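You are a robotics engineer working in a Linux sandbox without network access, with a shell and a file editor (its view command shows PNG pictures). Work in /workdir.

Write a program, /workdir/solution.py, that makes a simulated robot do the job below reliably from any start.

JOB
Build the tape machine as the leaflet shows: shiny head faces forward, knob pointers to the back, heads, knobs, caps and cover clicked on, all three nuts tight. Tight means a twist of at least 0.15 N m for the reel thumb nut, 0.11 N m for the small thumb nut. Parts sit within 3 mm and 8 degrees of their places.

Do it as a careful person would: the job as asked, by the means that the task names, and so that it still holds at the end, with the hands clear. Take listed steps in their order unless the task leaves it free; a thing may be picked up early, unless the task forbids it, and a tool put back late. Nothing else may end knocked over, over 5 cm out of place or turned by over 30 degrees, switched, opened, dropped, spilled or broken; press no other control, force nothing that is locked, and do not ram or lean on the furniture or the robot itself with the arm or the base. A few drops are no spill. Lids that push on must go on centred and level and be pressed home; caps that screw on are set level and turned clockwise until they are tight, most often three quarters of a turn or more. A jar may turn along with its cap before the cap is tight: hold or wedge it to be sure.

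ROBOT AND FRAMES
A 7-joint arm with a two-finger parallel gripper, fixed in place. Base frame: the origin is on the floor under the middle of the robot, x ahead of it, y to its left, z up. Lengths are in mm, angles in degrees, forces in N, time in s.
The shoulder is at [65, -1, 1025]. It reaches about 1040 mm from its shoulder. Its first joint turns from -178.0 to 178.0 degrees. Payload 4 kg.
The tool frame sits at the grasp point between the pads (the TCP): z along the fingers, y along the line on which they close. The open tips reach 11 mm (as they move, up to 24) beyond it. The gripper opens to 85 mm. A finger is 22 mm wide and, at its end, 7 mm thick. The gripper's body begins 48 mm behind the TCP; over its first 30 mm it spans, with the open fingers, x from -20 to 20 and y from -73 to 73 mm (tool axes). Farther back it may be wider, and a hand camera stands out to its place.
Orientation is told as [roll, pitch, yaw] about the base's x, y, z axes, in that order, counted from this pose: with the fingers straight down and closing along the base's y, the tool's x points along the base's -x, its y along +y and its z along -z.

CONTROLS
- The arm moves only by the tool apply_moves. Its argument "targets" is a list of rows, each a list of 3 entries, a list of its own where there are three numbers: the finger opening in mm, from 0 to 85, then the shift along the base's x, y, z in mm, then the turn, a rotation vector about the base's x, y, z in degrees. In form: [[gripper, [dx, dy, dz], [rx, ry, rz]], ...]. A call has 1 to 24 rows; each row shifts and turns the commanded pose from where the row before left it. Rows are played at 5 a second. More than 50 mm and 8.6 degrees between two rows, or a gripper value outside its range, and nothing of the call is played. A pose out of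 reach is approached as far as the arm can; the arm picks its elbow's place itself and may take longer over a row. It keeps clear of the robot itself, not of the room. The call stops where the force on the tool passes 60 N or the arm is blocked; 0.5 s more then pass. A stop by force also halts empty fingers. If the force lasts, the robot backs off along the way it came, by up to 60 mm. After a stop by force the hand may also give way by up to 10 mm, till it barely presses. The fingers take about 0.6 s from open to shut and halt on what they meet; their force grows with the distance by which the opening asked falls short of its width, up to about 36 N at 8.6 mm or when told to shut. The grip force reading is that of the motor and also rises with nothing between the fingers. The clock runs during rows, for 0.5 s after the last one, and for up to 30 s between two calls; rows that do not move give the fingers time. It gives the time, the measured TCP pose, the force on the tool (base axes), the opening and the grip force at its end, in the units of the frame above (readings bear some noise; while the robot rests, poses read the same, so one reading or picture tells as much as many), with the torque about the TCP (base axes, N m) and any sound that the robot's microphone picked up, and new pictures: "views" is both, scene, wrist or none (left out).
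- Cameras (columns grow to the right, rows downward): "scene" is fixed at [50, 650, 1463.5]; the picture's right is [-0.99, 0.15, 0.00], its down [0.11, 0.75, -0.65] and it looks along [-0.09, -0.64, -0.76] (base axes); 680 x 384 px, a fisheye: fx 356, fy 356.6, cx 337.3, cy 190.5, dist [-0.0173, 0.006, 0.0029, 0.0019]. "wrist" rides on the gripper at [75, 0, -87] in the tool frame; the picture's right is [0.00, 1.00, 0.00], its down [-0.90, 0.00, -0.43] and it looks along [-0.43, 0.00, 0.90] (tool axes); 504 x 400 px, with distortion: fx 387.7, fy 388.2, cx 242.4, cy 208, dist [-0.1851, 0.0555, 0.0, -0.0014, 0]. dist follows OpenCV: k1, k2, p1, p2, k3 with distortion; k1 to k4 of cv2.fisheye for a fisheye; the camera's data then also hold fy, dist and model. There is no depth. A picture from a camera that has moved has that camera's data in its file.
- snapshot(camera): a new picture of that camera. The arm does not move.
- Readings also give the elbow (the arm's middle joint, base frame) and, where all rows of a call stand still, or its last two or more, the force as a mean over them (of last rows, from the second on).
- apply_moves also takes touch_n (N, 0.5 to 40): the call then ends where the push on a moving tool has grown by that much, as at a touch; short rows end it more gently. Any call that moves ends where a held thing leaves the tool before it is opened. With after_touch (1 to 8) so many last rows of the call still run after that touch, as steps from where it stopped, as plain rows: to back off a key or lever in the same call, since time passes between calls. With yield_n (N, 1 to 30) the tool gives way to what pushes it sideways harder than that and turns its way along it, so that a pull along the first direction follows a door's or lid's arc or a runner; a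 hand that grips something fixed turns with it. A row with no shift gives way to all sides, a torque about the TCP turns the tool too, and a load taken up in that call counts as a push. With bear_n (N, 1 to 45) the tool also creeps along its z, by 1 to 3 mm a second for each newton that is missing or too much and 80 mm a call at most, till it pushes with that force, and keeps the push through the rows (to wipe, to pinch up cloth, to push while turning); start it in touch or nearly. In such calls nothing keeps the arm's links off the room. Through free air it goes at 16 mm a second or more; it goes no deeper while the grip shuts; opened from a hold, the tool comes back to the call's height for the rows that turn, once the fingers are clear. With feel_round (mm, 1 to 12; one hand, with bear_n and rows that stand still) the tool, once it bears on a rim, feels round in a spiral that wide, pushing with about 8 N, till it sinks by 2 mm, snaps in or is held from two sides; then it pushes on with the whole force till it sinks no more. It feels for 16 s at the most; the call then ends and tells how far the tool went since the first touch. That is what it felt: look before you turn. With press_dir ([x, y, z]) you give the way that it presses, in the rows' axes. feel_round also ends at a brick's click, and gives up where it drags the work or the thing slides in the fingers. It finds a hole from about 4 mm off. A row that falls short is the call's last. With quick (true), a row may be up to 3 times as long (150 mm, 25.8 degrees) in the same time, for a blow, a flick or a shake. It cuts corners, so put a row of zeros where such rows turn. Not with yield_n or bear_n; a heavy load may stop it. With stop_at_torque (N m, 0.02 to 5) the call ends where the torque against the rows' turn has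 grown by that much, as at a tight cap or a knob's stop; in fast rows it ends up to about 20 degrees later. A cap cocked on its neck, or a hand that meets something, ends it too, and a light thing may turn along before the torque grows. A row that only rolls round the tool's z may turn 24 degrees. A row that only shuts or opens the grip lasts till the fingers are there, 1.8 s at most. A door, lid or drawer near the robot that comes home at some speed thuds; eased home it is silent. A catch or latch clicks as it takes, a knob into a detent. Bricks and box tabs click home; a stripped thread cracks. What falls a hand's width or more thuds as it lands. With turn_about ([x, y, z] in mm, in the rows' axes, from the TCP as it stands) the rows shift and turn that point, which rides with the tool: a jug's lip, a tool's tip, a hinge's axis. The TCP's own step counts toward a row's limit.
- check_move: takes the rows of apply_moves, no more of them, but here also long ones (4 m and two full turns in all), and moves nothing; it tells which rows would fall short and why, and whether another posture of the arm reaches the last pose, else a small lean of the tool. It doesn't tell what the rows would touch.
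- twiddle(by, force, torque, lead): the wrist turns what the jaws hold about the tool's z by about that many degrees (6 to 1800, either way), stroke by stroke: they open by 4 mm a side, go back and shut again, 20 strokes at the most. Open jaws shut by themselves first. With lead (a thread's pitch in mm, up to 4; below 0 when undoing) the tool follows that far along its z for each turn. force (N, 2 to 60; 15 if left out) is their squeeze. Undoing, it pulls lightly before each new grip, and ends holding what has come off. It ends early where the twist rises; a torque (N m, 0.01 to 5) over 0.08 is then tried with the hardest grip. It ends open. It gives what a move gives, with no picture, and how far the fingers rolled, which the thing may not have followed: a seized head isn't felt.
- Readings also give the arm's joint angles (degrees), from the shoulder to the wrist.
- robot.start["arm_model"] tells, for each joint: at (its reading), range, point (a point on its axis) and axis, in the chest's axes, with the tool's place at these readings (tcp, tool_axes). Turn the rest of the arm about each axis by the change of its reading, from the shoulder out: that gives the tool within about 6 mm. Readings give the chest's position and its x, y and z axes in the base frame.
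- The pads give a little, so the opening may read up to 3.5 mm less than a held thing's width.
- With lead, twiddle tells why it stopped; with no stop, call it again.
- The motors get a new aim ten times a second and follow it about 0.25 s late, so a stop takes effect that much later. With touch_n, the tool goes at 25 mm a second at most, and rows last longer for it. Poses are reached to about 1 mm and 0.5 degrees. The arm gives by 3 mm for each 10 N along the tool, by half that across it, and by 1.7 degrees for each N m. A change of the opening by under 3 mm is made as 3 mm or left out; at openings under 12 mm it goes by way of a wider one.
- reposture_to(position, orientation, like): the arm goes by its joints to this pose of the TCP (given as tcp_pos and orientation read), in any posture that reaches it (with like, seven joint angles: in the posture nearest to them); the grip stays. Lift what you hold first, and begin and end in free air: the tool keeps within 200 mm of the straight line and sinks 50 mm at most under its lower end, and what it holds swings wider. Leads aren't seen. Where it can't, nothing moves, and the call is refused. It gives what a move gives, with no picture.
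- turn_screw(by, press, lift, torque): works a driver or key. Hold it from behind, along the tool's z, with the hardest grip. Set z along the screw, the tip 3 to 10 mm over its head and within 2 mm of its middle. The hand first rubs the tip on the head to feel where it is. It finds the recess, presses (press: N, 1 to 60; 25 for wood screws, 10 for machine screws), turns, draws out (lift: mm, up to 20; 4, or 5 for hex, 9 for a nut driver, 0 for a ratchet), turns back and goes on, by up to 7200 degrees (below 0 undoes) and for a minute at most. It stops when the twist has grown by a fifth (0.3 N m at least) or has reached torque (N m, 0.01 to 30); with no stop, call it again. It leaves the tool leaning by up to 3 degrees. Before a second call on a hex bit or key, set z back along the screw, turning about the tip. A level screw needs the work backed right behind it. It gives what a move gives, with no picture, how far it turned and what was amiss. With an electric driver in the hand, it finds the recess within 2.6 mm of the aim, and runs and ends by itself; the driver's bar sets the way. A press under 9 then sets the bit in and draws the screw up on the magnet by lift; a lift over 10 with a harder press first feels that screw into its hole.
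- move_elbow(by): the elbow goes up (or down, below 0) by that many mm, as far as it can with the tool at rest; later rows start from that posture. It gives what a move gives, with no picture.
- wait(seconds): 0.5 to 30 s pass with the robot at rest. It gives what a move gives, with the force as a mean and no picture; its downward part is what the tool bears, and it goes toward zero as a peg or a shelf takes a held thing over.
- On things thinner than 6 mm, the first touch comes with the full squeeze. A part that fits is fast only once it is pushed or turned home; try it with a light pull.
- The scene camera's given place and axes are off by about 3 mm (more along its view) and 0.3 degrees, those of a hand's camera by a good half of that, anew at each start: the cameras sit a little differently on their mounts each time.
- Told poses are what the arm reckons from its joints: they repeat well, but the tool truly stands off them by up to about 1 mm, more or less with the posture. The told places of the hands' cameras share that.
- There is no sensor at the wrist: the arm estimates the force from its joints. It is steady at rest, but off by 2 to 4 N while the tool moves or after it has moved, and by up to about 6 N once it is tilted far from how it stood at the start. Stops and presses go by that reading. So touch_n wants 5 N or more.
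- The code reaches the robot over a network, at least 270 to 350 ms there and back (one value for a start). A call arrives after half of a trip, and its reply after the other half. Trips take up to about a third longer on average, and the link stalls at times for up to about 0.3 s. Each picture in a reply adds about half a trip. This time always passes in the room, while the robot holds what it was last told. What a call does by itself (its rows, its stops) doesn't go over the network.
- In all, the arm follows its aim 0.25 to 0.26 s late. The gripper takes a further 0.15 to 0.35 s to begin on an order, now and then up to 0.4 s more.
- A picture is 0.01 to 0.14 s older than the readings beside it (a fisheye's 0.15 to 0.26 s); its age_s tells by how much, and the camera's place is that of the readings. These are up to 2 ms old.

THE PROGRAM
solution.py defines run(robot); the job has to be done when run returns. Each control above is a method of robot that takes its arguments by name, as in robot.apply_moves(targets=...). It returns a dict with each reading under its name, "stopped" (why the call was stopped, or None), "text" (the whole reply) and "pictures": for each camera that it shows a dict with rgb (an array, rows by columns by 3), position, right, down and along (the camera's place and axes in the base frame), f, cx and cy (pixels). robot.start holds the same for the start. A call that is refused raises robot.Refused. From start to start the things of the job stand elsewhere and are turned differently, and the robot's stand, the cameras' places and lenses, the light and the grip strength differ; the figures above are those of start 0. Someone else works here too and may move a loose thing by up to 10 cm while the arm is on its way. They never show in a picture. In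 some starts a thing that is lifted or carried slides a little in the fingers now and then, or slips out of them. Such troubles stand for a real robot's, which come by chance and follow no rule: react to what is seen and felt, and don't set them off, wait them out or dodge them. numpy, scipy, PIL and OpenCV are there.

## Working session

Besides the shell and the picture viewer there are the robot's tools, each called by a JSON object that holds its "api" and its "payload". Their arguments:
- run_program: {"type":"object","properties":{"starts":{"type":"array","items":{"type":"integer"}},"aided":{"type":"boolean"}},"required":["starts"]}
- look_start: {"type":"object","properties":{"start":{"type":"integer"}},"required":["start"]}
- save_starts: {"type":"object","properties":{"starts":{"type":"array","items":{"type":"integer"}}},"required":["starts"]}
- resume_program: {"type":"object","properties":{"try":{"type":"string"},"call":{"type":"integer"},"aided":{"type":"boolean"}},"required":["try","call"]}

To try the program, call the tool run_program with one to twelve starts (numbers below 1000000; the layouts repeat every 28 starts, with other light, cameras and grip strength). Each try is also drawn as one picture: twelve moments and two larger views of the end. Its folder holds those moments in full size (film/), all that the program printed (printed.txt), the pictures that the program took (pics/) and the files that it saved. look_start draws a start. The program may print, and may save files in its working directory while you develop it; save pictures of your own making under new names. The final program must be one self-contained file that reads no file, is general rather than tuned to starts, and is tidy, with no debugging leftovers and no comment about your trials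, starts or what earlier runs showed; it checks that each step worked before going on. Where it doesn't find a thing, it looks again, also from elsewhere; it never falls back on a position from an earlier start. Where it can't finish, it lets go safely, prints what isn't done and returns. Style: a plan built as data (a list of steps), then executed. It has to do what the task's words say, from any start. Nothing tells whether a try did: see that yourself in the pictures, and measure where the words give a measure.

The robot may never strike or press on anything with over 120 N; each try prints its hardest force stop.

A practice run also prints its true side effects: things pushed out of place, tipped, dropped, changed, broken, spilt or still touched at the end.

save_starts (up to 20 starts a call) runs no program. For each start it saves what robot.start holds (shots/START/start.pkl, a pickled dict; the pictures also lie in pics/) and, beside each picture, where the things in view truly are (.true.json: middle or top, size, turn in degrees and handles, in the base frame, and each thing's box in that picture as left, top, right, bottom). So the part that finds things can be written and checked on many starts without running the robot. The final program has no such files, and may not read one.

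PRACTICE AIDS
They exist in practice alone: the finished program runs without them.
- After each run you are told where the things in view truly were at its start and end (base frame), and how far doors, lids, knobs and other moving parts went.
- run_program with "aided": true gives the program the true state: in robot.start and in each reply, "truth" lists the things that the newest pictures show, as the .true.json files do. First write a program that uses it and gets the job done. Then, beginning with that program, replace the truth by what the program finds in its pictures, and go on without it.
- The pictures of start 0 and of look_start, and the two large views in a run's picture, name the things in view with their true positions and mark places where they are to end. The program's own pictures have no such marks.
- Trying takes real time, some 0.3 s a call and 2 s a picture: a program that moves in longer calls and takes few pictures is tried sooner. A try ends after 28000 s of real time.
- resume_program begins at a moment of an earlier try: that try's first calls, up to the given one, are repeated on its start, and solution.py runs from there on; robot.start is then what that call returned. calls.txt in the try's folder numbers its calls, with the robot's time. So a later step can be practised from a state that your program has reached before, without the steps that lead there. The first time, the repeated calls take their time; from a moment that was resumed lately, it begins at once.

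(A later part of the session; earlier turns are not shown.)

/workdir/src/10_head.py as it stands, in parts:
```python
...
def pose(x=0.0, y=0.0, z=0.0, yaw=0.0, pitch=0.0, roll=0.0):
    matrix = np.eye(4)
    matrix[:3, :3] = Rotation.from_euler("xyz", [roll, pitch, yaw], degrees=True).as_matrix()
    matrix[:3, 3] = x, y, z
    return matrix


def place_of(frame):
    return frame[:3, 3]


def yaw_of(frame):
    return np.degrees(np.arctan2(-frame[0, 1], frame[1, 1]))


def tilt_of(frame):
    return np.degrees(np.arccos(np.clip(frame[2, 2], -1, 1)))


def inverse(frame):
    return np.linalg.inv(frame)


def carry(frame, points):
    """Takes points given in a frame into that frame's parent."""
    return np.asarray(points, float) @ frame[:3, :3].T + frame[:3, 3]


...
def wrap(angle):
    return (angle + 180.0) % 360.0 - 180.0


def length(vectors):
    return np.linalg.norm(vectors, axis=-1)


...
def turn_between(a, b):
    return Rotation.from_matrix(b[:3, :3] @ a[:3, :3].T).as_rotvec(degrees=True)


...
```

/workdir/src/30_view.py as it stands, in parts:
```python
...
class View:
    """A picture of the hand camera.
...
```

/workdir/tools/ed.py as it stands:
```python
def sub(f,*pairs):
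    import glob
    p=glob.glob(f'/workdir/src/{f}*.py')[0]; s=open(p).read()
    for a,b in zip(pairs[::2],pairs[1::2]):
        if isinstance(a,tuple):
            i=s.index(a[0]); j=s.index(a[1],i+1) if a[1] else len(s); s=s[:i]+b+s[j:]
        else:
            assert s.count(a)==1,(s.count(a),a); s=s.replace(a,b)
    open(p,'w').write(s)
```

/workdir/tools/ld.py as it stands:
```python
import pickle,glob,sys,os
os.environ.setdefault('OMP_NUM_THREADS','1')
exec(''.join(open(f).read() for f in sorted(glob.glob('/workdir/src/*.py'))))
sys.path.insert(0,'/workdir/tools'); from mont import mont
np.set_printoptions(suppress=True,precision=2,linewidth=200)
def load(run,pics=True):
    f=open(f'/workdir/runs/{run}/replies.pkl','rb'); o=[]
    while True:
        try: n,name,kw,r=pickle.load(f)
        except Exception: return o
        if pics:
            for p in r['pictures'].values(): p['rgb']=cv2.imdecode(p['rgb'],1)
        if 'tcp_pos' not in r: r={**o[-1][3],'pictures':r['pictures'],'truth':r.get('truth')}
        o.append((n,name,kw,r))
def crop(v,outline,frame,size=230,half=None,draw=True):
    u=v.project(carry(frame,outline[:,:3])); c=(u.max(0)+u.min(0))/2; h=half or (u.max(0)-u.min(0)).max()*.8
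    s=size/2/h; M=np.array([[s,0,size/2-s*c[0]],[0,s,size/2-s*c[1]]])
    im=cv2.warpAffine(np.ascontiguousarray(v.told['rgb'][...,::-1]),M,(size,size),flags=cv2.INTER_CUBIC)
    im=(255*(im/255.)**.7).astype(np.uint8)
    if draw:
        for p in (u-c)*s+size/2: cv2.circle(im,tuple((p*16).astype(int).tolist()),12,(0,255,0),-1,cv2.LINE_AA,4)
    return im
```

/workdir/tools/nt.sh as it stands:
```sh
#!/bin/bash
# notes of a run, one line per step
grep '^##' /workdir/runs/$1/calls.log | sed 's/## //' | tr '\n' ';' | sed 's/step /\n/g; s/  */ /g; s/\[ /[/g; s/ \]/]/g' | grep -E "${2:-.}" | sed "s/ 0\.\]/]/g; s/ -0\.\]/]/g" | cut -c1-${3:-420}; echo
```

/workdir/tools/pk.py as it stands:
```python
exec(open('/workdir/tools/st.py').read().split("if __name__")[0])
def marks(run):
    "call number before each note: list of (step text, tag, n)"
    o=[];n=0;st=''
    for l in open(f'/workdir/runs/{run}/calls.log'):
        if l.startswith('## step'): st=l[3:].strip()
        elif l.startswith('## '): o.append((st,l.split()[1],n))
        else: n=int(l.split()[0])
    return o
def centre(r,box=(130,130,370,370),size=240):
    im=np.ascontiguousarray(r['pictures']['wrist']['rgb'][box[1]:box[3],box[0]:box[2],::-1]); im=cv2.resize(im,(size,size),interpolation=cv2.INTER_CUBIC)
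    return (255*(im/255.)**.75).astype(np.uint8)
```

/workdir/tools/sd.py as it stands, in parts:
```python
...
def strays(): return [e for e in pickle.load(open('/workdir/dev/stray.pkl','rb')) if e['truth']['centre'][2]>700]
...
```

```bash
cd /workdir && d=$(ls -d runs/017_* | head -1); grep -n "" $d/calls.log | sed -n 28,95p | cut -c1-260
```

```text
28:## low [0.55 0.15 0.  ] 0.72
29:26 t112.7 mv {d: [0.9,-0.3,-1.0],g: 27.0,n: 2} -> [107.3,589.9,766.1] [0.4,-0.2,-164.6] F[-0.1,-1.4,3.1] w27.5 ff0.0 
30:27 t114.8 mv {d: [0,0,0],g: 0.0,n: 3} -> [107.3,590.0,766.3] [0.4,-0.2,-164.6] F[-0.2,-1.1,3.1] w18.9 ff38.6 
31:## held [ -0.15   2.5  -26.32] 2.12 18.9
32:28 t116.0 mv {d: [0.0,0.0,25.0],g: 0.0,n: 2} -> [107.6,590.3,790.7] [0.4,-0.2,-164.6] F[0.1,0.2,1.4] w18.9 ff38.7 
33:29 t120.3 mv {d: [415.6,-136.0,82.1],g: 0.0,n: 17} -> [523.3,454.5,872.5] [-0.2,0.0,134.1] F[0.3,0.5,0.9] w18.9 ff38.8 PIC 
34:## slide -1.0 -1.0 0.04 0.26 fit [ 0.62 -0.    0.  ] 0.0 0.31
35:## deck [-0.08 -0.01  0.  ] 86 0.64
36:30 t121.8 mv {d: [-0.1,-0.2,-25.7],g: 0.0,n: 1} -> [523.1,454.2,847.2] [-0.1,0.0,134.1] F[1.3,0.6,-1.3] w18.9 ff39.3 
37:31 t123.3 mv {d: [0.1,0.1,-10.4],g: 0.0,n: 3} -> [522.6,453.5,836.0] [0.0,0.0,134.1] F[0.8,1.2,2.2] w18.9 ff39.0 
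38:32 t125.1 mv {touch_n: 6,d: [0.6,0.8,-16.7],g: 0.0,n: 7} -> [523.2,454.0,832.1] [0.0,0.0,134.1] F[1.9,0.6,3.2] w18.9 ff39.3 stopped in row 5: the force on the tool changed by as much as was asked; the commanded pose now lies on the rows line,as far along as
39:33 t126.8 mv {bear_n: 10,d: [0,0,0],g: 0.0,n: 4} -> [523.2,454.1,832.1] [-0.1,0.1,134.1] F[0.0,-1.2,9.5] w18.9 ff38.8 
40:34 tNone snapshot {camera: wrist} -> None None FNone wNone ffNone PIC taken
41:## slide 0.0 -0.75 0.23 0.32 fit [ 0.58 -0.    0.  ] -0.61 0.33
42:## at [-0.23  0.08  8.84] 0.03
43:35 t140.1 mv {bear_n: 12,feel_round: 3,d: [0,0,0],g: 0.0,n: 4} -> [523.0,450.5,828.4] [-3.0,-1.6,134.5] F[0.6,0.3,3.5] w18.9 ff39.3 the tool went since the first touch: [-0.1,-3.7,-3.5] | stopped in row 4: it sank and bears again,or is held from two sides; 
44:## felt
45:## at [-1.92  1.46  5.05] 0.35
46:36 t142.2 mv {bear_n: 16,d: [0,0,0],g: 0.0,n: 6} -> [523.0,450.6,828.4] [-3.0,-1.6,134.6] F[-3.4,-4.6,14.9] w18.9 ff38.7 
47:37 t144.2 mv {bear_n: 24,d: [0,0,0],g: 0.0,n: 6} -> [523.0,450.8,824.3] [-3.0,-1.5,134.6] F[-6.0,-6.5,22.7] w18.9 ff39.1 heard: snap
48:## in grip True [-1.76  1.24  0.95]
49:38 t146.3 mv {bear_n: 2,d: [0,0,0],g: 0.0,n: 6} -> [523.0,450.8,824.3] [-3.0,-1.5,134.5] F[1.3,1.3,0.4] w18.9 ff38.6 
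50:39 t148.2 mv {d: [0,0,0],g: 26.9,n: 3} -> [523.3,450.6,825.4] [-3.0,-1.5,134.5] F[1.2,-1.0,2.6] w26.9 ff0.0 
51:40 t149.4 mv {d: [0.0,0.0,38.3],g: 26.9,n: 1} -> [522.9,451.0,864.3] [0.0,-0.1,134.5] F[1.2,1.2,2.3] w26.9 ff0.1 
52:41 t151.4 mv {d: [0,0,0],g: 0.0,n: 3} -> [522.9,450.9,864.0] [0.1,-0.1,134.5] F[1.3,0.8,1.5] w0.0 ff31.5 
53:42 t152.7 mv {d: [-1.4,1.6,-13.3],g: 0.0,n: 2} -> [522.2,452.2,850.3] [0.1,-0.1,134.5] F[1.4,0.0,0.6] w0.0 ff31.1 
54:43 t155.2 mv {touch_n: 6,d: [-0.7,0.3,-12.6],g: 0.0,n: 7} -> [521.6,452.8,841.2] [0.1,-0.1,134.5] F[0.9,0.6,2.8] w0.0 ff30.9 stopped in row 7: the force on the tool changed by as much as was asked; the commanded pose now lies on the rows line,as far along a
55:44 t157.3 mv {bear_n: 8,d: [0,0,0],g: 0.0,n: 6} -> [521.8,453.1,841.2] [-0.1,-0.1,134.5] F[-0.1,-0.2,8.6] w0.0 ff31.2 
56:45 t159.2 mv {bear_n: 6,d: [0,0,0],g: 0.0,n: 5} -> [521.8,453.0,841.2] [-0.1,-0.1,134.5] F[0.6,0.4,5.9] w0.0 ff31.3 
57:## press -0.55 True
58:46 t160.4 mv {d: [0.0,0.0,24.0],g: 0.0,n: 1} -> [521.4,452.5,861.8] [0.1,-0.1,134.5] F[1.8,1.4,1.2] w0.0 ff31.2 
59:47 t161.8 mv {d: [0.1,-0.0,14.6],g: 27.0,n: 3} -> [521.3,452.8,876.8] [-0.1,0.4,134.5] F[1.4,1.1,0.7] w26.9 ff0.1 PIC 
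60:## result [-0.32 -0.08  0.  ] 0.13 0.69
61:## step 2, record head
62:48 t166.2 mv {d: [146.2,-417.5,-51.5],g: 27.0,n: 16} -> [667.6,34.6,825.1] [-0.1,-0.2,144.9] F[1.7,-1.3,1.9] w26.9 ff0.0 PIC 
63:49 t168.5 mv {d: [0.7,0.2,-14.3],g: 27.0,n: 1} -> [668.7,34.8,811.7] [-0.2,-0.1,144.9] F[1.4,0.5,0.4] w26.9 ff0.0 
64:50 t171.1 mv {touch_n: 10,d: [-0.4,0.0,-42.9],g: 27.0,n: 5} -> [668.0,35.4,767.6] [0.3,-0.1,145.5] F[0.6,0.6,1.7] w26.9 ff0.1 
65:51 t172.5 mv {d: [0.3,-0.6,-1.8],g: 27.0,n: 3} -> [668.0,34.1,767.1] [-0.2,0.4,144.9] F[0.0,0.7,1.2] w26.9 ff0.0 PIC 
66:## low [-0.24 -0.18  0.  ] 0.64
67:52 t174.0 mv {d: [0.0,0.6,-1.3],g: 27.0,n: 2} -> [667.9,35.2,765.2] [-0.2,-0.1,144.5] F[0.7,0.0,1.5] w26.9 ff0.0 
68:53 t175.3 mv {d: [0.1,-0.5,0.6],g: 27.0,n: 2} -> [667.9,34.5,765.6] [0.3,-0.1,144.5] F[1.3,-0.1,2.6] w26.9 ff0.1 
69:54 t177.2 mv {d: [0,0,0],g: 0.0,n: 3} -> [667.9,34.4,765.6] [0.3,-0.1,144.5] F[1.3,0.2,2.4] w19.2 ff39.0 
70:## held [ -0.    -2.5  -25.59] -2.92 19.2
71:55 t178.4 mv {d: [0.0,0.0,25.0],g: 0.0,n: 2} -> [668.5,34.5,790.4] [0.3,-0.1,144.5] F[-0.7,-0.4,1.1] w19.2 ff38.8 
72:56 t184.1 mv {d: [-153.6,427.1,104.6],g: 0.0,n: 24} -> [514.7,461.6,895.0] [0.1,-0.2,-53.6] F[2.4,-0.7,2.7] w19.2 ff39.0 
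73:57 t185.8 mv {d: [-15.2,17.0,-23.0],g: 0.0,n: 4} -> [499.4,478.9,872.6] [0.1,0.1,-46.1] F[1.4,-0.9,1.6] w19.2 ff39.2 PIC 
74:## slide 0.0 -0.25 0.34 0.35 fit [ 0.36 -0.    0.  ] 0.59 0.35
75:## deck [-0.11  0.    0.  ] 112 0.7
76:58 t187.1 mv {d: [0.2,-0.3,-25.6],g: 0.0,n: 1} -> [500.0,478.2,847.6] [0.3,0.1,-45.6] F[0.6,0.7,-0.4] w18.9 ff38.9 
77:59 t188.6 mv {d: [-0.4,0.4,-10.6],g: 0.0,n: 3} -> [499.2,478.4,836.5] [-0.2,-0.1,-46.1] F[1.4,0.0,1.4] w18.9 ff38.9 
78:60 t190.4 mv {touch_n: 6,d: [0.4,0.2,-17.0],g: 0.0,n: 7} -> [498.5,478.2,830.7] [-0.2,0.0,-46.1] F[-0.7,-1.0,3.2] w18.9 ff38.3 stopped in row 5: the force on the tool changed by as much as was asked; the commanded pose now lies on the rows line,as far along
79:61 t192.1 mv {bear_n: 10,d: [0,0,0],g: 0.0,n: 4} -> [498.8,478.3,829.9] [-0.4,0.0,-46.1] F[-3.2,-3.2,10.4] w18.9 ff38.6 
80:## at [-0.31 -0.99  6.39] -0.15
81:62 t194.1 mv {bear_n: 16,d: [0,0,0],g: 0.0,n: 6} -> [498.6,478.2,829.5] [-0.3,0.0,-46.1] F[-4.5,-5.1,16.2] w18.9 ff38.6 
82:63 t196.2 mv {bear_n: 24,d: [0,0,0],g: 0.0,n: 6} -> [498.8,478.3,827.4] [-0.2,0.0,-46.1] F[-6.3,-7.8,23.9] w18.9 ff38.9 
83:## in grip False [0.32 0.9  3.88]
84:64 t198.3 mv {bear_n: 2,d: [0,0,0],g: 0.0,n: 6} -> [498.8,478.3,827.4] [-0.4,0.1,-46.1] F[-1.2,-1.0,1.7] w18.9 ff38.5 
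85:65 t200.1 mv {d: [0,0,0],g: 26.9,n: 3} -> [499.8,478.5,828.5] [-0.4,0.1,-46.1] F[0.1,0.9,1.5] w26.9 ff0.1 
86:66 t201.2 mv {d: [0.0,0.0,35.2],g: 26.9,n: 1} -> [499.5,478.9,863.1] [0.2,-0.2,-46.1] F[0.8,0.1,1.7] w26.9 ff0.1 
87:67 t203.1 mv {d: [0,0,0],g: 0.0,n: 3} -> [499.4,478.1,863.9] [0.2,-0.3,-46.1] F[0.1,-0.4,1.9] w0.0 ff31.0 
88:68 t204.3 mv {d: [-1.6,-1.2,-13.2],g: 0.0,n: 2} -> [497.8,476.8,850.3] [0.1,0.2,-46.1] F[0.1,-0.5,1.0] w0.0 ff31.1 
89:69 t206.6 mv {touch_n: 6,d: [-0.0,0.1,-12.6],g: 0.0,n: 7} -> [498.1,477.2,844.9] [0.0,0.2,-46.1] F[0.6,-0.6,3.3] w0.0 ff31.2 stopped in row 7: the force on the tool changed by as much as was asked; the commanded pose now lies on the rows line,as far along a
90:70 t208.7 mv {bear_n: 24,d: [0,0,0],g: 0.0,n: 6} -> [500.3,479.4,845.0] [0.6,0.0,-46.3] F[1.0,-2.4,24.0] w0.0 ff31.3 
91:71 t210.8 mv {bear_n: 34,d: [0,0,0],g: 0.0,n: 6} -> [500.9,480.1,844.7] [0.8,0.0,-46.3] F[-2.2,-4.6,34.0] w0.0 ff31.4 
92:72 t212.9 mv {bear_n: 45,d: [0,0,0],g: 0.0,n: 6} -> [500.9,480.0,844.7] [0.9,0.0,-46.3] F[-5.1,-8.1,44.6] w0.0 ff31.6 
93:73 t214.7 mv {bear_n: 6,d: [0,0,0],g: 0.0,n: 5} -> [498.7,478.0,843.3] [-0.1,0.1,-46.1] F[2.0,-0.4,7.2] w0.0 ff31.1 
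94:## press 1.55 False
95:74 t215.8 mv {d: [0.0,0.0,24.0],g: 0.0,n: 1} -> [497.5,477.4,864.3] [-0.2,0.0,-46.1] F[0.6,-0.8,2.7] w0.0 ff31.3 
```

```bash
cd /workdir && cat tools/ih.py | head -60; cat tools/sd.py; cat tools/sp.py; tools/nt.sh 017_start2801 knob; tools/nt.sh 017_start2810 knob;  tools/nt.sh 017_start2811 knob; python3 - <<'E'
import pickle,glob,numpy as np
for f in sorted(glob.glob('/workdir/shots/*/start.pkl'))[:40:4]:
    s=pickle.load(open(f,'rb')); print(f.split('/')[-2], s['tcp_pos'], s['chest position'], np.round(s['chest axes'][0],3), s['joint angles'])
print(s['arm_model'])
E
```

```text
exec(open('/workdir/tools/pk.py').read())
import re
def vec(l,i=0): return np.array(re.findall(r'\[(.*?)\]',l)[i].split(),float)
def build(runs):
    D=[]
    for run in runs:
        R=load(run); lens=pickle.load(open(f'/workdir/runs/{run}/state.pkl','rb'))['lens']; n=0; e=None
        for l in open(f'/workdir/runs/{run}/calls.log'):
            if l.startswith('## step'): kind=[s.kind for s in PLAN if str(s)==l[3:].strip()][0]; e=None
            elif l.startswith('## low'): low=n
            elif l.startswith('## held'): e=dict(run=run,kind=kind.name,held=vec(l),lens=lens,low=R[low][3],slide=0)
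            elif l.startswith('## slide') and e:
                e['slide']+=float(l.split()[2])
                if 'carry' not in e: e['carry']=R[n][3]; e['n']=n
            elif l.startswith('## at') and e: e['at']=vec(l)
            elif l.startswith('## result') and e and 'at' in e:
                e['result']=R[n][3]; e['ok']=float(l.split()[-1])>.38
                e['true']=e['held']-(*e['at'][:2],0); D.append(e); e=None
            elif l[0]!='#': n=int(l.split()[0])
    for e in D:
        for k in('low','carry','result'): e[k]={**e[k],'pictures':{'wrist':{**e[k]['pictures']['wrist'],'rgb':cv2.imencode('.png',e[k]['pictures']['wrist']['rgb'])[1]}}}
    pickle.dump(D,open('/workdir/dev/inhand.pkl','wb')); print(len(D))
def get():
    D=pickle.load(open('/workdir/dev/inhand.pkl','rb')); return [e for e in D if e['ok']]
def vw(e,k):
    r=e[k]; return View({**r,'pictures':{'wrist':{**r['pictures']['wrist'],'rgb':cv2.imdecode(r['pictures']['wrist']['rgb'],1)}}},e['lens'])
exec(open('/workdir/tools/pk.py').read())
def strays(): return [e for e in pickle.load(open('/workdir/dev/stray.pkl','rb')) if e['truth']['centre'][2]>700]
def vws(e): return [View({**r,'pictures':{'wrist':{**r['pictures']['wrist'],'rgb':cv2.imdecode(r['pictures']['wrist']['rgb'],1)}}},e['lens']).balance(e['tone']) for r in e['V']]
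def cut(v,c,half,size=150):
    u=v.project(np.array([c],float))[0]; h=half*390/length(v.eye-c); s=size/2/h; M=np.array([[s,0,size/2-s*u[0]],[0,s,size/2-s*u[1]]])
    im=cv2.warpAffine(np.ascontiguousarray(v.told['rgb'][...,::-1]),M,(size,size),flags=cv2.INTER_CUBIC); return (255*(im/255.)**.7).astype(np.uint8),M
exec(open('/workdir/tools/sd.py').read())
import time
def overlay(v,k,f,c,size=140):
    im,M=cut(v,c,k.radius*1.2+10,size); R=k.solid.ridges; e=carry(inverse(f),v.eye)-R[:,:3]; a,b=(e*R[:,6:9]).sum(1)>0,(e*R[:,9:12]).sum(1)>0
    for p in v.project(carry(f,R[(a!=b)|(a&b&(R[:,5]==0)),:3]))@M[:,:2].T+M[:,2]: cv2.circle(im,tuple((p*16).astype(int).tolist()),12,(255,0,255),-1,cv2.LINE_AA,4)
    return im
def trial(j):
    e=D[j]; t=e['truth']; k=BY[t['name']]; c=np.array(t['centre']); V=[v for v in vws(e) if v.shows(c[None]).all()]
    if len(V)<2: return None
    t0=time.process_time(); f,s=lying(V,k,c+np.random.default_rng(j).normal(0,2+k.radius/10,3),DECK_Z if c[2]>795 else BENCH_Z)
    dt=tilt_of(f)-t['tilt']; flip=abs(180-tilt_of(f)-t['tilt'])
    if k.either_way and flip<abs(dt): dt=flip
    d=length(carry(f,k.centre)-c); bad=d>2.5+k.radius/40 or abs(dt)>12
    ims=[overlay(v,k,f,c) for v in V[:2]]; cv2.putText(ims[0],f"{j} {k.name[:6]} {t['tilt']}>{tilt_of(f):.0f}",(2,11),0,.4,(0,255,255),1); cv2.putText(ims[1],f"d{d:.1f} s{s:.2f}",(2,11),0,.4,(0,255,255),1)
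    return j,bad,d,dt,s,time.process_time()-t0,ims
if __name__=='__main__':
    from multiprocessing import Pool
    cv2.setNumThreads(0); D=strays() if not os.environ.get('DATA') else pickle.load(open(os.environ['DATA'],'rb')); base=dict(TUNE)
    for setting in sys.argv[1:] or ['']:
        TUNE.update(base)
        for a in filter(None,setting.split(',')): x,y=a.split('='); TUNE[x]=float(y)
        with Pool(2) as P: o=[x for x in P.map(trial,range(len(D)),1) if x]
        g=[x for x in o if not x[1]]
        print(setting,len(o),'bad',len(o)-len(g),[x[0] for x in o if x[1]],'d',np.mean([x[2] for x in g]).round(2),'dt',np.std([x[3] for x in g]).round(1),'score',np.percentile([x[4] for x in g],[0,10,50,100]),'cpu',np.mean([x[5] for x in o]).round(1),flush=True)
    if len(o)>len(g): cv2.imwrite('/workdir/v/a.png',mont([i for x in o if x[1] for i in x[6]],10))
3, speed knob;low [0.12 0.1] 0.6;held [0.02 0. -25.7] 0.9 21.9;slide 2.75 2.75 0.22 0.57 fit [-0.12 0.07] -1.22 0.57;deck [0.07 -0.54] 57 0.69;at [-0.37 -0.56 7.51] -0.15;in grip False [0.4 -3.51 4.12];press -0.85 True;result [0.02 1.18] 2.11 0.57;
3, level knob;low [-0.23 -0.42] 0.44;held [1.76 -0. -27.27] 0.48 21.6;low [0.74 0.57] 0.54;held [1.23 0. -26.19] 0.3 21.6;slide 3.25 3.25 0.11 0.58 fit [0.3 -0.24] -0.43 0.58;deck [-0.02 -0.1] 107 0.69;at [-0.35 0.15 7.01] 0.31;in grip False [-0. -3.17 4.6];press -0.75 True;result [-0.54 0.97] -7.03 0.59;TROUBLE 168 the level knob does not sit right;LIES 169 175 {'name': 'level knob', 'centre': [573.0, 451.0, 809.0],

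3, speed knob;low [-1.04 0.21] 0.56;held [0.43 0. -26.2] 0.05 21.5;slide 0.0 -0.25 0.43 0.45 fit [0.12 -0.56] -0.08 0.58;deck [-0.15 0.16] 47 0.8;slide -1.0 -1.0 0.32 0.47 fit [-0.13 -0.46] -0.28 0.54;at [0.06 0.02 11.27] -0.14;felt;at [1.39 1.37 2.18] -0.24;in grip False [-1.11 2.07 1.98];press 0.17 True;result [-0. 1.49] -1.68 0.62;
3, level knob;low [-0.11 -0.25] 0.48;held [-0.42 0. -25.3] 0.06 21.5;slide 4.75 4.75 0.19 0.3 fit [-0.17 0.07] -2.0 0.3;deck [0.08 0.05] 132 0.67;at [-0.31 0.3 5.93] 0.06;in grip False [0.66 0.98 4.93];press 0.27 True;result [-0.1 -0.77] 15.09 0.46;TROUBLE 162 the level knob does not sit right;LIES 163 169 {'name': 'level knob', 'centre': [226.0, 365.0, 809.0], 'size': [22.0, 22.0, 18.0], 'yaw': -30.0, 'tilt': 0, 'fo

3, speed knob;low [-0.04 0.1] 0.49;held [-0.14 0. -25.8] -0.19 22.0;slide 0.0 0.25 0.3 0.31 fit [-0.29 -0.83] 1.97 0.38;deck [-0.02 -0.01] 94 0.72;slide 0.0 -0.5 0.31 0.34 fit [0.29 -0.18] 14.76 0.41;at [-0.46 0.36 9.7] -0.22;felt;at [0.24 0.41 1.5] -0.12;in grip True [0.76 -0.2 0.2];press -0.11 True;result [0.21 -0.82] 17.15 0.59;TROUBLE 152 the speed knob does not sit right;LIES 153 160 {'name': 'speed knob', 'cent
3, level knob;low [-0.39 -0.05] 0.51;held [0.19 0. -26.2] 0.35 22.0;slide -1.0 -1.0 0.22 0.35 fit [-0.1 -0.57] -0.32 0.45;deck [-0.22 -0.17] 135 0.72;at [-0.45 0.27 2.8] -0.51;in grip False [0.37 0.79 2.6];press 0.09 True;result [-0.04 -0.79] -0.48 0.57;

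0 [-38.2, 374.3, 1080.5] [0.1, -0.1, 1024.9] [1. 0. 0.] [84.1, 12.1, -25.6, 87.8, 5.2, 81.3, 70.0]
12 [450.9, 88.9, 1096.7] [-0.2, -0.0, 1024.9] [1. 0. 0.] [-32.0, 24.3, -68.4, 81.9, 22.5, 88.8, 145.0]
16 [361.5, 285.1, 1093.1] [0.2, 0.2, 1024.8] [1. 0. 0.] [37.5, 14.3, -7.6, 81.3, 1.9, 84.5, 134.9]
2 [525.5, 138.8, 1094.0] [0.0, -0.1, 1024.9] [1. 0. 0.] [-5.7, 28.9, -40.4, 66.0, 18.3, 91.2, 149.5]
23 [345.7, -303.0, 1053.7] [0.3, 0.0, 1024.8] [1. 0. 0.] [-46.0, 15.1, 1.1, 87.4, -0.3, 77.6, -132.9]
27 [12.5, 376.1, 1059.3] [0.1, 0.2, 1024.9] [1. 0. 0.] [96.0, 10.0, -1.2, 93.0, 0.2, 77.0, 82.8]
6 [451.5, -86.5, 1090.4] [-0.1, 0.1, 1024.7] [ 1. -0.  0.] [1.4, 12.1, 18.0, 84.9, -3.8, 83.5, -163.4]
{'at': [1.42, 12.13, 18.0, 84.95, -3.76, 83.53, -163.38], 'range': [[-175.0, 175.0], [-126.0, 126.0], [-175.0, 175.0], [2.0, 145.0], [-175.0, 175.0], [-117.0, 117.0], [-175.0, 175.0]], 'point': [[60.0, 0.0, -128.4], [60.1, -5.4, 0.0], [104.5, -10.7, 205.7], [150.5, -3.5, 411.0], [350.7, -56.6, 387.0], [451.6, -86.6, 375.0], [451.6, -86.3, 207.6]], 'axis': [[0.0, 0.0, 1.0], [-0.0247, 0.9997, 0.0], [-0.2101, -0.0052, -0.9777], [0.2785, 0.9582, -0.0649], [-0.952, 0.2843, 0.113], [0.2862, 0.9582, 0.0003], [0.0003, -0.0003, 1.0]], 'slides': [False, False, False, False, False, False, False], 'tcp': [451.5, -86.3, 65.5], 'tool_axes': [[-1.0, 0.0002, 0.0003], [0.0002, 1.0, 0.0003], [-0.0003, 0.0003, -1.0]]}
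```

```bash
cd /workdir && cat tools/pk.py dev/e9.py; python3 - <<'E'
exec(open('/workdir/tools/sd.py').read())
D=strays(); e=D[5]; print({k:(v if k not in('V',) else len(v)) for k,v in e.items()})
E
```

```text
exec(open('/workdir/tools/st.py').read().split("if __name__")[0])
def marks(run):
    "call number before each note: list of (step text, tag, n)"
    o=[];n=0;st=''
    for l in open(f'/workdir/runs/{run}/calls.log'):
        if l.startswith('## step'): st=l[3:].strip()
        elif l.startswith('## '): o.append((st,l.split()[1],n))
        else: n=int(l.split()[0])
    return o
def centre(r,box=(130,130,370,370),size=240):
    im=np.ascontiguousarray(r['pictures']['wrist']['rgb'][box[1]:box[3],box[0]:box[2],::-1]); im=cv2.resize(im,(size,size),interpolation=cv2.INTER_CUBIC)
    return (255*(im/255.)**.75).astype(np.uint8)
def run(robot):
    rb=Rec(robot); S=Builder(rb); Builder.note=lambda s,*a: rb.note(*[round(float(x),2) if isinstance(x,(float,np.floating)) else x for x in a])
    st=int(os.getcwd().split('start')[-1]); rng=np.random.default_rng(st)
    S.take_stock(); save_state(S,rb); A=S.arm; B=S.bench
    if st%3==0:
      for xy in ((0,70),(90,-100) if st%2 else (-30,-15)):
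        p=carry(B.deck,(*xy,0)) if xy!=(90,-100) else carry(B.deck,(55,-95,0))
        h=pose(*p,bearing(p)+180)@pose(z=tip_depth(0)); A.opening=0
        if not reachable(h): continue
        S.go(raised(h,50)); out=pose(yaw=bearing(p))[:3,0]
        for lean in (0,.15,.3):
            A.move(raised(h,8)); A.move(raised(h,-4),step=2,touch_n=6); o=[]
            for F in (6,16,24,40,6):
                d=-lean*out-(0,0,1); A.bear(F,6,press_dir=(d/length(d)).tolist())
                if F==6 and not o: h0=A.hand
                f=np.array(A.reply['force']); o.append(f'{f@out:.1f}/{f[2]:.0f} d{(place_of(A.hand)-place_of(h0))@out:.1f}')
            print('press r',round(distance_out(p)),'lean',lean,o)
        A.move(raised(h,50))
    def views(p,d):
        t=None
        for tw in (90,180,270):
            try: S.look(eased(aimed(p,d,bearing(p)+tw,0)))
            except Trouble: continue
            yield
    for i,step in enumerate(PLAN):
        rb.note(step); k=step.kind
        try:
            S.fetch(step)
            if st%2:
                S.go(level(raised(S.seating(step,B.seat(step),S.grip,B.obstacles())[1]@S.grip.hand,step.rise+rng.uniform(8,40))))
                if rng.random()<.6: A.move(pose(*rng.normal(0,14,2))@A.hand)
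            else:
                sp=B.free_spots(k.radius+45); sp=sp[length(sp[:,:2]-SHOULDER[:2])>540]; q=sp[rng.integers(len(sp))]
                S.go(pose(*q[:2],BENCH_Z+rng.uniform(85,120),bearing(q)+180,rng.uniform(50,85)))
            S.let_go()
        except Trouble as e:
            print(step,e)
            if A.load: S.let_go()
            elif 'slipped' not in str(e): continue
        try:
            A.move(raised(A.hand,60)); A.opening=85
            p=place_of(A.left_at).copy(); left=p.copy(); p[2]=DECK_Z if B.over_deck(p) else BENCH_Z
            before={key for key in rb.truth if key[1][2]<850}; n0=rb.n; t=None
            def new():
                c=[x for x in A.reply.get('truth') or [] if x['name']==k.name and not any(key[0]==k.name and length(np.array(key[1])-x['centre'])<3 for key in before)]
                return c[0] if c else None
            for _ in views(p,280): t=new() or t
            n1=rb.n
            if t:
                for _ in views(np.array(t['centre']),180 if k.radius<40 else 230): t=new() or t
                c=np.array(t['centre']); B.loose.append(Part(replace(k),pose(*c[:2],c[2]-k.height/2),2.0))
                print(k.name,'tilt',t.get('tilt'),'z',c[2],'went',round(length(c[:2]-left[:2])))
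            else: print(k.name,'not seen')
            pickle.dump(dict(step=i,left=left,n=(n0,n1,rb.n),truth=t),open(f'drop{i}.pkl','wb'))
        except Trouble as e: print('  ',e)
{'run': '018_start2815', 'step': 0, 'truth': {'name': 'erase head', 'centre': [465.0, -33.0, 812.0], 'size': [18.0, 19.0, 20.0], 'yaw': 40.0, 'tilt': 32, 'foot_top_z': [797.0, 827.0]}, 'left': array([468.67, -20.5 , 820.5 ]), 'lens': array([-0.18, -1.98,  1.29, -0.13,  0.1 ,  0.17,  0.3 , -0.49, -0.34, -0.25]), 'tone': array([-0.14, -0.3 ,  4.53], dtype=float32), 'deck': array([[  1.  ,   0.04,   0.  , 505.19],
       [ -0.04,   1.  ,   0.  ,  28.82],
       [  0.  ,   0.  ,   1.  , 798.11],
       [  0.  ,   0.  ,   0.  ,   1.  ]]), 'others': [{'name': 'reel platter', 'centre': [527.0, 212.0, 745.0], 'size': [56.0, 56.0, 10.0], 'yaw': -36.0, 'tilt': 0, 'foot_top_z': [740.0, 750.0]}, {'name': 'full reel', 'centre': [559.0, 525.0, 752.0], 'size': [102.0, 102.0, 24.0], 'yaw': 169.0, 'tilt': 0, 'foot_top_z': [740.0, 764.0]}, {'name': 'guide roller', 'centre': [551.0, 431.0, 749.0], 'size': [24.0, 23.0, 18.0], 'yaw': -97.0, 'tilt': 0, 'foot_top_z': [740.0, 758.0]}, {'name': 'reel platter', 'centre': [362.0, -387.0, 745.0], 'size': [56.0, 56.0, 10.0], 'yaw': 76.0, 'tilt': 0, 'foot_top_z': [740.0, 750.0]}, {'name': 'empty reel', 'centre': [477.0, -212.0, 752.0], 'size': [102.0, 102.0, 24.0], 'yaw': -90.0, 'tilt': 0, 'foot_top_z': [740.0, 764.0]}, {'name': 'guide roller', 'centre': [337.0, -200.0, 749.0], 'size': [24.0, 23.0, 18.0], 'yaw': -97.0, 'tilt': 0, 'foot_top_z': [740.0, 758.0]}, {'name': 'rubber pinch roller', 'centre': [692.0, -155.0, 749.0], 'size': [29.0, 29.0, 18.0], 'yaw': -101.0, 'tilt': 0, 'foot_top_z': [740.0, 758.0]}, {'name': 'reel thumb nut', 'centre': [482.0, 356.0, 747.0], 'size':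 [27.0, 26.0, 15.0], 'yaw': 100.0, 'tilt': 0, 'foot_top_z': [740.0, 755.0]}, {'name': 'roller cap', 'centre': [410.0, 288.0, 746.0], 'size': [18.0, 18.0, 12.0], 'yaw': 130.0, 'tilt': 0, 'foot_top_z': [740.0, 752.0]}, {'name': 'speed knob', 'centre': [302.0, 143.0, 749.0], 'size': [22.0, 22.0, 18.0], 'yaw': 169.0, 'tilt': 0, 'foot_top_z': [740.0, 758.0]}, {'name': 'reel thumb nut', 'centre': [307.0, -85.0, 747.0], 'size': [27.0, 26.0, 15.0], 'yaw': -17.0, 'tilt': 0, 'foot_top_z': [740.0, 755.0]}, {'name': 'roller cap', 'centre': [363.0, -244.0, 746.0], 'size': [18.0, 18.0, 12.0], 'yaw': -141.0, 'tilt': 0, 'foot_top_z': [740.0, 752.0]}, {'name': 'level knob', 'centre': [285.0, -13.0, 749.0], 'size': [22.0, 22.0, 18.0], 'yaw': -13.0, 'tilt': 0, 'foot_top_z': [740.0, 758.0]}, {'name': 'record head', 'centre': [554.0, -122.0, 750.0], 'size': [18.0, 19.0, 20.0], 'yaw': -144.0, 'tilt': 0, 'foot_top_z': [740.0, 760.0]}, {'name': 'reel platter', 'centre': [527.0, 212.0, 745.0], 'size': [56.0, 56.0, 10.0], 'yaw': -36.0, 'tilt': 0, 'foot_top_z': [740.0, 750.0]}, {'name': 'full reel', 'centre': [559.0, 525.0, 752.0], 'size': [102.0, 102.0, 24.0], 'yaw': 169.0, 'tilt': 0, 'foot_top_z': [740.0, 764.0]}, {'name': 'guide roller', 'centre': [551.0, 431.0, 749.0], 'size': [24.0, 23.0, 18.0], 'yaw': -97.0, 'tilt': 0, 'foot_top_z': [740.0, 758.0]}, {'name': 'reel platter', 'centre': [362.0, -387.0, 745.0], 'size': [56.0, 56.0, 10.0], 'yaw': 76.0, 'tilt': 0, 'foot_top_z': [740.0, 750.0]}, {'name': 'empty reel', 'centre': [477.0, -212.0, 752.0], 'size': [102.0, 102.0, 24.0], 'yaw': -90.0, 'tilt': 0, 'foot_top_z': [740.0, 764.0]}, {'name': 'guide roller', 'centre': [337.0, -200.0, 749.0], 'size': [24.0, 23.0, 18.0], 'yaw': -97.0, 'tilt': 0, 'foot_top_z': [740.0, 758.0]}, {'name': 'rubber pinch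 roller', 'centre': [692.0, -155.0, 749.0], 'size': [29.0, 29.0, 18.0], 'yaw': -101.0, 'tilt': 0, 'foot_top_z': [740.0, 758.0]}, {'name': 'reel thumb nut', 'centre': [482.0, 356.0, 747.0], 'size': [27.0, 26.0, 15.0], 'yaw': 100.0, 'tilt': 0, 'foot_top_z': [740.0, 755.0]}, {'name': 'roller cap', 'centre': [410.0, 288.0, 746.0], 'size': [18.0, 18.0, 12.0], 'yaw': 130.0, 'tilt': 0, 'foot_top_z': [740.0, 752.0]}, {'name': 'speed knob', 'centre': [302.0, 143.0, 749.0], 'size': [22.0, 22.0, 18.0], 'yaw': 169.0, 'tilt': 0, 'foot_top_z': [740.0, 758.0]}, {'name': 'reel thumb nut', 'centre': [307.0, -85.0, 747.0], 'size': [27.0, 26.0, 15.0], 'yaw': -17.0, 'tilt': 0, 'foot_top_z': [740.0, 755.0]}, {'name': 'roller cap', 'centre': [363.0, -244.0, 746.0], 'size': [18.0, 18.0, 12.0], 'yaw': -141.0, 'tilt': 0, 'foot_top_z': [740.0, 752.0]}, {'name': 'level knob', 'centre': [285.0, -13.0, 749.0], 'size': [22.0, 22.0, 18.0], 'yaw': -13.0, 'tilt': 0, 'foot_top_z': [740.0, 758.0]}, {'name': 'record head', 'centre': [554.0, -122.0, 750.0], 'size': [18.0, 19.0, 20.0], 'yaw': -144.0, 'tilt': 0, 'foot_top_z': [740.0, 760.0]}, {'name': 'reel platter', 'centre': [527.0, 212.0, 745.0], 'size': [56.0, 56.0, 10.0], 'yaw': -36.0, 'tilt': 0, 'foot_top_z': [740.0, 750.0]}, {'name': 'full reel', 'centre': [559.0, 525.0, 752.0], 'size': [102.0, 102.0, 24.0], 'yaw': 169.0, 'tilt': 0, 'foot_top_z': [740.0, 764.0]}, {'name': 'guide roller', 'centre': [551.0, 431.0, 749.0], 'size': [24.0, 23.0, 18.0], 'yaw': -97.0, 'tilt': 0, 'foot_top_z': [740.0, 758.0]}, {'name': 'reel platter', 'centre': [362.0, -387.0, 745.0], 'size': [56.0, 56.0, 10.0], 'yaw': 76.0, 'tilt': 0, 'foot_top_z': [740.0, 750.0]}, {'name': 'empty reel', 'centre': [477.0, -212.0, 752.0], 'size': [102.0, 102.0, 24.0], 'yaw': -90.0, 'tilt': 0,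 'foot_top_z': [740.0, 764.0]}, {'name': 'guide roller', 'centre': [337.0, -200.0, 749.0], 'size': [24.0, 23.0, 18.0], 'yaw': -97.0, 'tilt': 0, 'foot_top_z': [740.0, 758.0]}, {'name': 'rubber pinch roller', 'centre': [692.0, -155.0, 749.0], 'size': [29.0, 29.0, 18.0], 'yaw': -101.0, 'tilt': 0, 'foot_top_z': [740.0, 758.0]}, {'name': 'reel thumb nut', 'centre': [482.0, 356.0, 747.0], 'size': [27.0, 26.0, 15.0], 'yaw': 100.0, 'tilt': 0, 'foot_top_z': [740.0, 755.0]}, {'name': 'roller cap', 'centre': [410.0, 288.0, 746.0], 'size': [18.0, 18.0, 12.0], 'yaw': 130.0, 'tilt': 0, 'foot_top_z': [740.0, 752.0]}, {'name': 'speed knob', 'centre': [302.0, 143.0, 749.0], 'size': [22.0, 22.0, 18.0], 'yaw': 169.0, 'tilt': 0, 'foot_top_z': [740.0, 758.0]}, {'name': 'reel thumb nut', 'centre': [307.0, -85.0, 747.0], 'size': [27.0, 26.0, 15.0], 'yaw': -17.0, 'tilt': 0, 'foot_top_z': [740.0, 755.0]}, {'name': 'roller cap', 'centre': [363.0, -244.0, 746.0], 'size': [18.0, 18.0, 12.0], 'yaw': -141.0, 'tilt': 0, 'foot_top_z': [740.0, 752.0]}, {'name': 'level knob', 'centre': [285.0, -13.0, 749.0], 'size': [22.0, 22.0, 18.0], 'yaw': -13.0, 'tilt': 0, 'foot_top_z': [740.0, 758.0]}, {'name': 'record head', 'centre': [554.0, -122.0, 750.0], 'size': [18.0, 19.0, 20.0], 'yaw': -144.0, 'tilt': 0, 'foot_top_z': [740.0, 760.0]}], 'V': 3}
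```

```bash
cd /workdir && cat > src/50_arm.py <<'E'


# ---------------------------------------------------------------- the arm

SHOULDER = np.array([60.0, 0.0, 1025.0])
UPPER_ARM, FOREARM = 420.0, 314.0
NEAREST, FARTHEST = 262.0, 716.0      # how far the wrist may be from the shoulder
WRIST, CAMERA = (0.0, 0.0, 309.5), (-75.0, 0.0, 87.0)          # in the hand's frame, like these boxes:
BODY_BOXES = np.array([[(-38, -66, 62), (38, 66, 145)],        # gripper
                       [(-102, -26, 74), (-20, 26, 125)],      # hand camera
                       [(-85, -48, 135), (47, 48, 200)],       # flange
                       [(-47, -47, 200), (47, 47, 350)]], float)


class Trouble(Exception):
    """Something did not go as it should."""


def bearing(point):
    return np.degrees(np.arctan2(point[1] - SHOULDER[1], point[0] - SHOULDER[0]))


def distance_out(point):
    return length(point[:2] - SHOULDER[:2])


def around(radius, angle, z):
    return np.array([*(SHOULDER[:2] + radius * np.array([np.cos(np.radians(angle)), np.sin(np.radians(angle))])), z])


def stretch(hand):
    return length(carry(hand, WRIST) - SHOULDER)


def reachable(hand):
    return NEAREST <= stretch(hand) <= FARTHEST


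def twist_of(hand):
    """The hand's turn against the arm; the last joint has its stops at 0 and 360."""
    return (yaw_of(hand) - bearing(place_of(hand))) % 360


def wrist_allows(hand):
    """Whether the last three joints keep well within their ranges at a pose in reach, with the elbow up."""
    wrist, distance = carry(hand, WRIST), stretch(hand)
    slope = (np.arccos((wrist[2] - SHOULDER[2]) / distance)
             + np.arccos((FOREARM ** 2 + distance ** 2 - UPPER_ARM ** 2) / (2 * FOREARM * distance)))
    joints = inverse(pose(yaw=bearing(wrist), pitch=np.degrees(slope))) @ hand @ pose(roll=180)
    roll, turn = np.degrees(np.arctan2([joints[1, 2], -joints[2, 1]], [joints[0, 2], joints[2, 0]]))
    return abs(roll) < 100 and 8 < tilt_of(joints) < 113 and abs(turn) < 160


def eased(hand):
    """A pose in free air, leaned outward or inward as far as the arm needs to reach it."""
    outward = pose(*place_of(hand), bearing(place_of(hand)))
    way = -1 if stretch(hand) > FARTHEST else 1
    for lean in np.arange(0, 50, 0.5):
        leaned = outward @ pose(pitch=way * lean) @ inverse(outward) @ hand
        if reachable(leaned):
            break
    return leaned


def aimed(target, distance, twist, pitch):
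    """The hand's pose, twisted and pitched so, from which its camera has a point in the middle of its picture."""
    yaw = bearing(target) + twist
    sight = carry(pose(yaw=yaw, pitch=pitch), CAMERA + distance * np.array([0.43, 0, -0.903]))
    return eased(pose(*(target - sight), yaw, pitch))


def upright(frame):
    return pose(*place_of(frame), yaw_of(frame))


def backed(hand, distance):
    """A pose drawn back as nearly upward as it can be with the pads sliding along what lies between them."""
    way = (0, 0, 1) - hand[2, 1] * hand[:3, 1]
    return pose(*distance * way / length(way)) @ hand


class Arm:
    def __init__(self, robot):
        self.robot = robot
        self.reply = robot.start
        self.opening = min(85.0, self.width)
        self.lens = np.zeros(10)
        self.clicked = False     # whether a catch has been heard to take since the last part was lifted
        self.load = None         # the part in the fingers, with its pose in the hand's frame
        self.left_at = None      # where a part left the fingers, till it has been seen again

    @property
    def hand(self):
        return pose(*self.reply["tcp_pos"], *self.reply["orientation"][::-1])

    @property
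    def width(self):
        return self.reply["gripper_width"]

    @property
    def carried(self):
        return self.hand @ self.load.frame

    def unload(self):
        self.left_at, self.load = place_of(self.carried), None

    def call(self, control, **arguments):
        before = self.width
        try:
            self.reply = getattr(self.robot, control)(**arguments)
        except self.robot.Refused as refusal:
            raise Trouble(f"the robot refused to move: {refusal}") from refusal
        heard = str(self.reply.get("heard"))
        if "snap" in heard or "pop" in heard:
            self.clicked = heard.rfind("snap") > heard.rfind("pop")
        if self.load and (self.width < before - 4 or "left the tool" in str(self.reply["stopped"])):
            self.unload()
            raise Trouble("the part slipped out of the fingers")

    def rows(self, poses, step):
        rows, last = [], self.hand
        for target in poses:
            shift, turn = place_of(target) - place_of(last), turn_between(last, target)
            count = int(max(length(shift) / step, length(turn) / 8.4)) + 1
            rows += [[float(self.opening), (shift / count).tolist(), (turn / count).tolist()]] * count
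            last = target
        return rows

    def still(self, count):
        return [[float(self.opening), [0, 0, 0], [0, 0, 0]]] * count

    def move(self, *poses, step=48.0, rest=0, look=False, **options):
        """Goes straight through some poses; a stop ends the move."""
        rows = self.rows(poses, step) + self.still(rest + 2 * look)
        for first in range(0, len(rows), 24):
            views = "wrist" if look and first + 24 >= len(rows) else "none"
            self.call("apply_moves", targets=rows[first:first + 24], views=views, **options)
            if self.reply["stopped"]:
                break

    def touch_down(self, goal, step=2.0):
        """Goes slowly down towards a pose till the hand or its load touches something."""
        self.move(goal, step=step, touch_n=6)

    def view(self):
        if "wrist" not in (self.reply.get("pictures") or {}):
            self.reply = {**self.reply, "pictures": self.robot.snapshot(camera="wrist")["pictures"]}
        return View(self.reply, self.lens)

    def set_fingers(self, opening, look=False):
        self.opening = float(np.clip(opening, 0, 85))
        self.call("apply_moves", targets=self.still(3), views="wrist" if look else "none")

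    def bear(self, force, rows=4, **options):
        self.call("apply_moves", targets=self.still(rows), bear_n=force, **options)

    def push(self, force):
        """Bears straight down: the arm gives outward under a load, and a slant inward makes up for that."""
        point = place_of(self.hand)
        way = pose(yaw=bearing(point))[:3, :3] @ (-np.clip(distance_out(point) / 1500, 0.2, 0.36), 0, -1)
        self.bear(force, 6, press_dir=(way / length(way)).tolist())

    def settle(self, target, tolerance):
        for _ in range(3):
            if length(place_of(self.hand) - place_of(target)) < tolerance:
                break
            self.move(target, rest=1)

    def contorted(self):
        return abs(wrap(self.reply["joint angles"][0] - bearing(carry(self.hand, WRIST)))) > 50

    def unfold(self, height):
        """Brings the arm into its plain posture, the elbow up, in free air."""
        x, y, z = place_of(self.hand)
        self.move(eased(pose(x, y, max(height, z), yaw_of(self.hand))))
        angle = np.clip(bearing((x, y)), -80, 80)
        self.call("reposture_to", position=around(400, angle, height).tolist(),
                  orientation=[0, 0, wrap(angle + 180)], like=[angle, 15, 0, 80, 0, 85, 0])

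    def route(self, goal, height, inner=None):
        """The poses on a way to a goal: up to a height, round the arm's foot, and down."""
        def polar(hand, twist_near):
            roll, pitch, yaw = Rotation.from_matrix(hand[:3, :3]).as_euler("xyz", degrees=True)
            point = place_of(hand)
            twist = twist_near + wrap(yaw - bearing(point) - twist_near)
            return distance_out(point), bearing(point), point[2], twist, pitch, roll

        stations = np.repeat([polar(self.hand, self.reply["joint angles"][6] + 180), polar(goal, 180)], 3, axis=0)
        stations[1:-1, 2] = np.maximum(stations[1:-1, 2], height)
        for middle in stations[2:4]:
            middle[0] = min(middle[0], inner or np.inf)
            middle[4:] *= length(middle[4:]) < 35
        poses = []
        for a, b in zip(stations, stations[1:]):
            shift = b - a
            far = length([shift[0], shift[2], np.radians(shift[1]) * max(a[0], b[0])])
            count = int(np.ceil(max(far / 46, length([shift[1] + shift[3], shift[4], shift[5]]) / 8) - 1e-3))
            for radius, angle, z, twist, pitch, roll in np.linspace(a, b, count + 1)[1:]:
                poses.append(eased(pose(*around(radius, angle, z), angle + twist, pitch, roll)))
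        return poses[:-1] + [goal]
E
python3 - <<'E'
exec(open('/workdir/tools/ld.py').read())
def wa(hand):
    wrist, distance = carry(hand, WRIST), stretch(hand)
    slope = (np.arccos((wrist[2] - SHOULDER[2]) / distance)
             + np.arccos((FOREARM ** 2 + distance ** 2 - UPPER_ARM ** 2) / (2 * FOREARM * distance)))
    joints = inverse(pose(yaw=bearing(wrist), pitch=np.degrees(slope))) @ hand @ pose(roll=180)
    roll, turn = np.degrees(np.arctan2([joints[1, 2], -joints[2, 1]], [joints[0, 2], joints[2, 0]]))
    return roll,tilt_of(joints),turn
k=0
for run in('018_start2814','018_start2816'):
  for n,name,kw,r in load(run,False):
    if 'joint angles' not in r: continue
    h=pose(*r['tcp_pos'],*r['orientation'][::-1])
    if tilt_of(h)>25 and reachable(h):
        k+=1
        if k%9==0: print(n,round(tilt_of(h)),round(twist_of(h)),np.array(wa(h)).round(),r['joint angles'])
E
```

```text
88 57 181 [178.  28.   1.] [67.8, 36.5, 11.8, 115.4, 11.9, -28.8, -15.1]
129 70 180 [-179.   68.   -0.] [25.3, 78.7, 76.6, 133.3, -162.7, 78.7, 104.6]
169 66 180 [179.  61.   0.] [11.7, 105.5, -87.6, 118.8, -12.0, -76.3, 102.1]
28 82 180 [-179.  113.    0.] [6.7, 71.9, 0.5, 139.3, -0.5, -113.2, -0.7]
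102 74 180 [-180.   83.    0.] [-30.8, 94.1, -66.6, 128.0, 3.3, -82.3, 75.8]
134 33 180 [  1.  42. 179.] [-35.7, 52.2, -95.5, 84.0, -103.7, -74.9, 132.2]
152 33 180 [  -0.   39. -180.] [-25.3, 59.9, -112.6, 94.9, -95.0, -89.5, 122.8]
179 33 180 [  1.  46. 179.] [37.0, 50.5, -82.8, 71.5, -109.5, -69.9, 141.1]
205 33 180 [  1.  42. 179.] [42.1, 50.3, -92.9, 83.9, -106.0, -72.8, 133.1]
223 33 180 [  1.  39. 179.] [46.8, 52.9, -105.1, 94.6, -102.1, -79.7, 124.9]
235 36 133 [ -38.   54. -103.] [93.1, 91.1, -87.6, 35.7, -55.6, -82.3, 96.9]
251 68 180 [-180.   58.   -0.] [-20.8, 90.6, -90.1, 129.0, -22.3, -83.7, 93.4]
272 30 160 [ -16.   46. -148.] [69.5, 85.7, -86.1, 36.4, -73.6, -70.9, 130.7]
305 33 180 [  0.  42. 179.] [-9.5, 52.0, -95.3, 83.9, -103.7, -75.1, 132.3]
```

```bash
cd /workdir && python3 - <<'E'
exec(open('/workdir/tools/ed.py').read())
sub('50','[joints[1, 2], -joints[2, 1]], [joints[0, 2], joints[2, 0]]','[joints[1, 2], joints[2, 1]], [joints[0, 2], -joints[2, 0]]')
exec(open('/workdir/tools/ld.py').read())
def wa(hand):
    wrist, distance = carry(hand, WRIST), stretch(hand)
    slope = (np.arccos((wrist[2] - SHOULDER[2]) / distance)
             + np.arccos((FOREARM ** 2 + distance ** 2 - UPPER_ARM ** 2) / (2 * FOREARM * distance)))
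    joints = inverse(pose(yaw=bearing(wrist), pitch=np.degrees(slope))) @ hand @ pose(roll=180)
    roll, turn = np.degrees(np.arctan2([joints[1, 2], joints[2, 1]], [joints[0, 2], -joints[2, 0]]))
    return roll,tilt_of(joints),turn
k=0
for run in('017_start2803','017_start2807','017_start2811'):
  last=None
  for n,name,kw,r in load(run,False):
    if 'joint angles' not in r: continue
    h=pose(*r['tcp_pos'],*r['orientation'][::-1])
    if tilt_of(h)>15 and reachable(h) and abs(twist_of(h)-180)>15:
        k+=1
        if k%7==0: print(n,round(tilt_of(h)),round(twist_of(h)),np.array(wa(h)).round(),r['joint angles'])
E
```

```text
87 30 139 [-94.  26. 151.] [38.3, 33.7, -4.5, 132.0, 94.4, 28.1, -150.2]
309 15 313 [  11.   54. -152.] [-22.3, 14.7, -21.6, 125.2, -5.2, 52.9, 144.5]
321 42 230 [-19.  75. -17.] [48.7, 34.9, -7.0, 109.0, 21.6, 76.7, 13.0]
335 42 230 [-19.  76. -17.] [46.9, 35.3, -9.5, 108.6, 22.5, 77.5, 11.7]
357 42 229 [-19.  76. -16.] [37.2, 37.6, -23.6, 108.1, 27.5, 81.0, 4.1]
374 42 230 [-19.  76. -16.] [46.3, 35.3, -10.4, 108.7, 23.0, 77.6, 10.7]
396 42 230 [-19.  76. -17.] [33.4, 38.7, -29.3, 108.2, 29.5, 82.2, 1.8]
411 42 230 [-19.  76. -17.] [44.3, 35.7, -13.1, 108.7, 24.0, 78.1, 10.0]
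```

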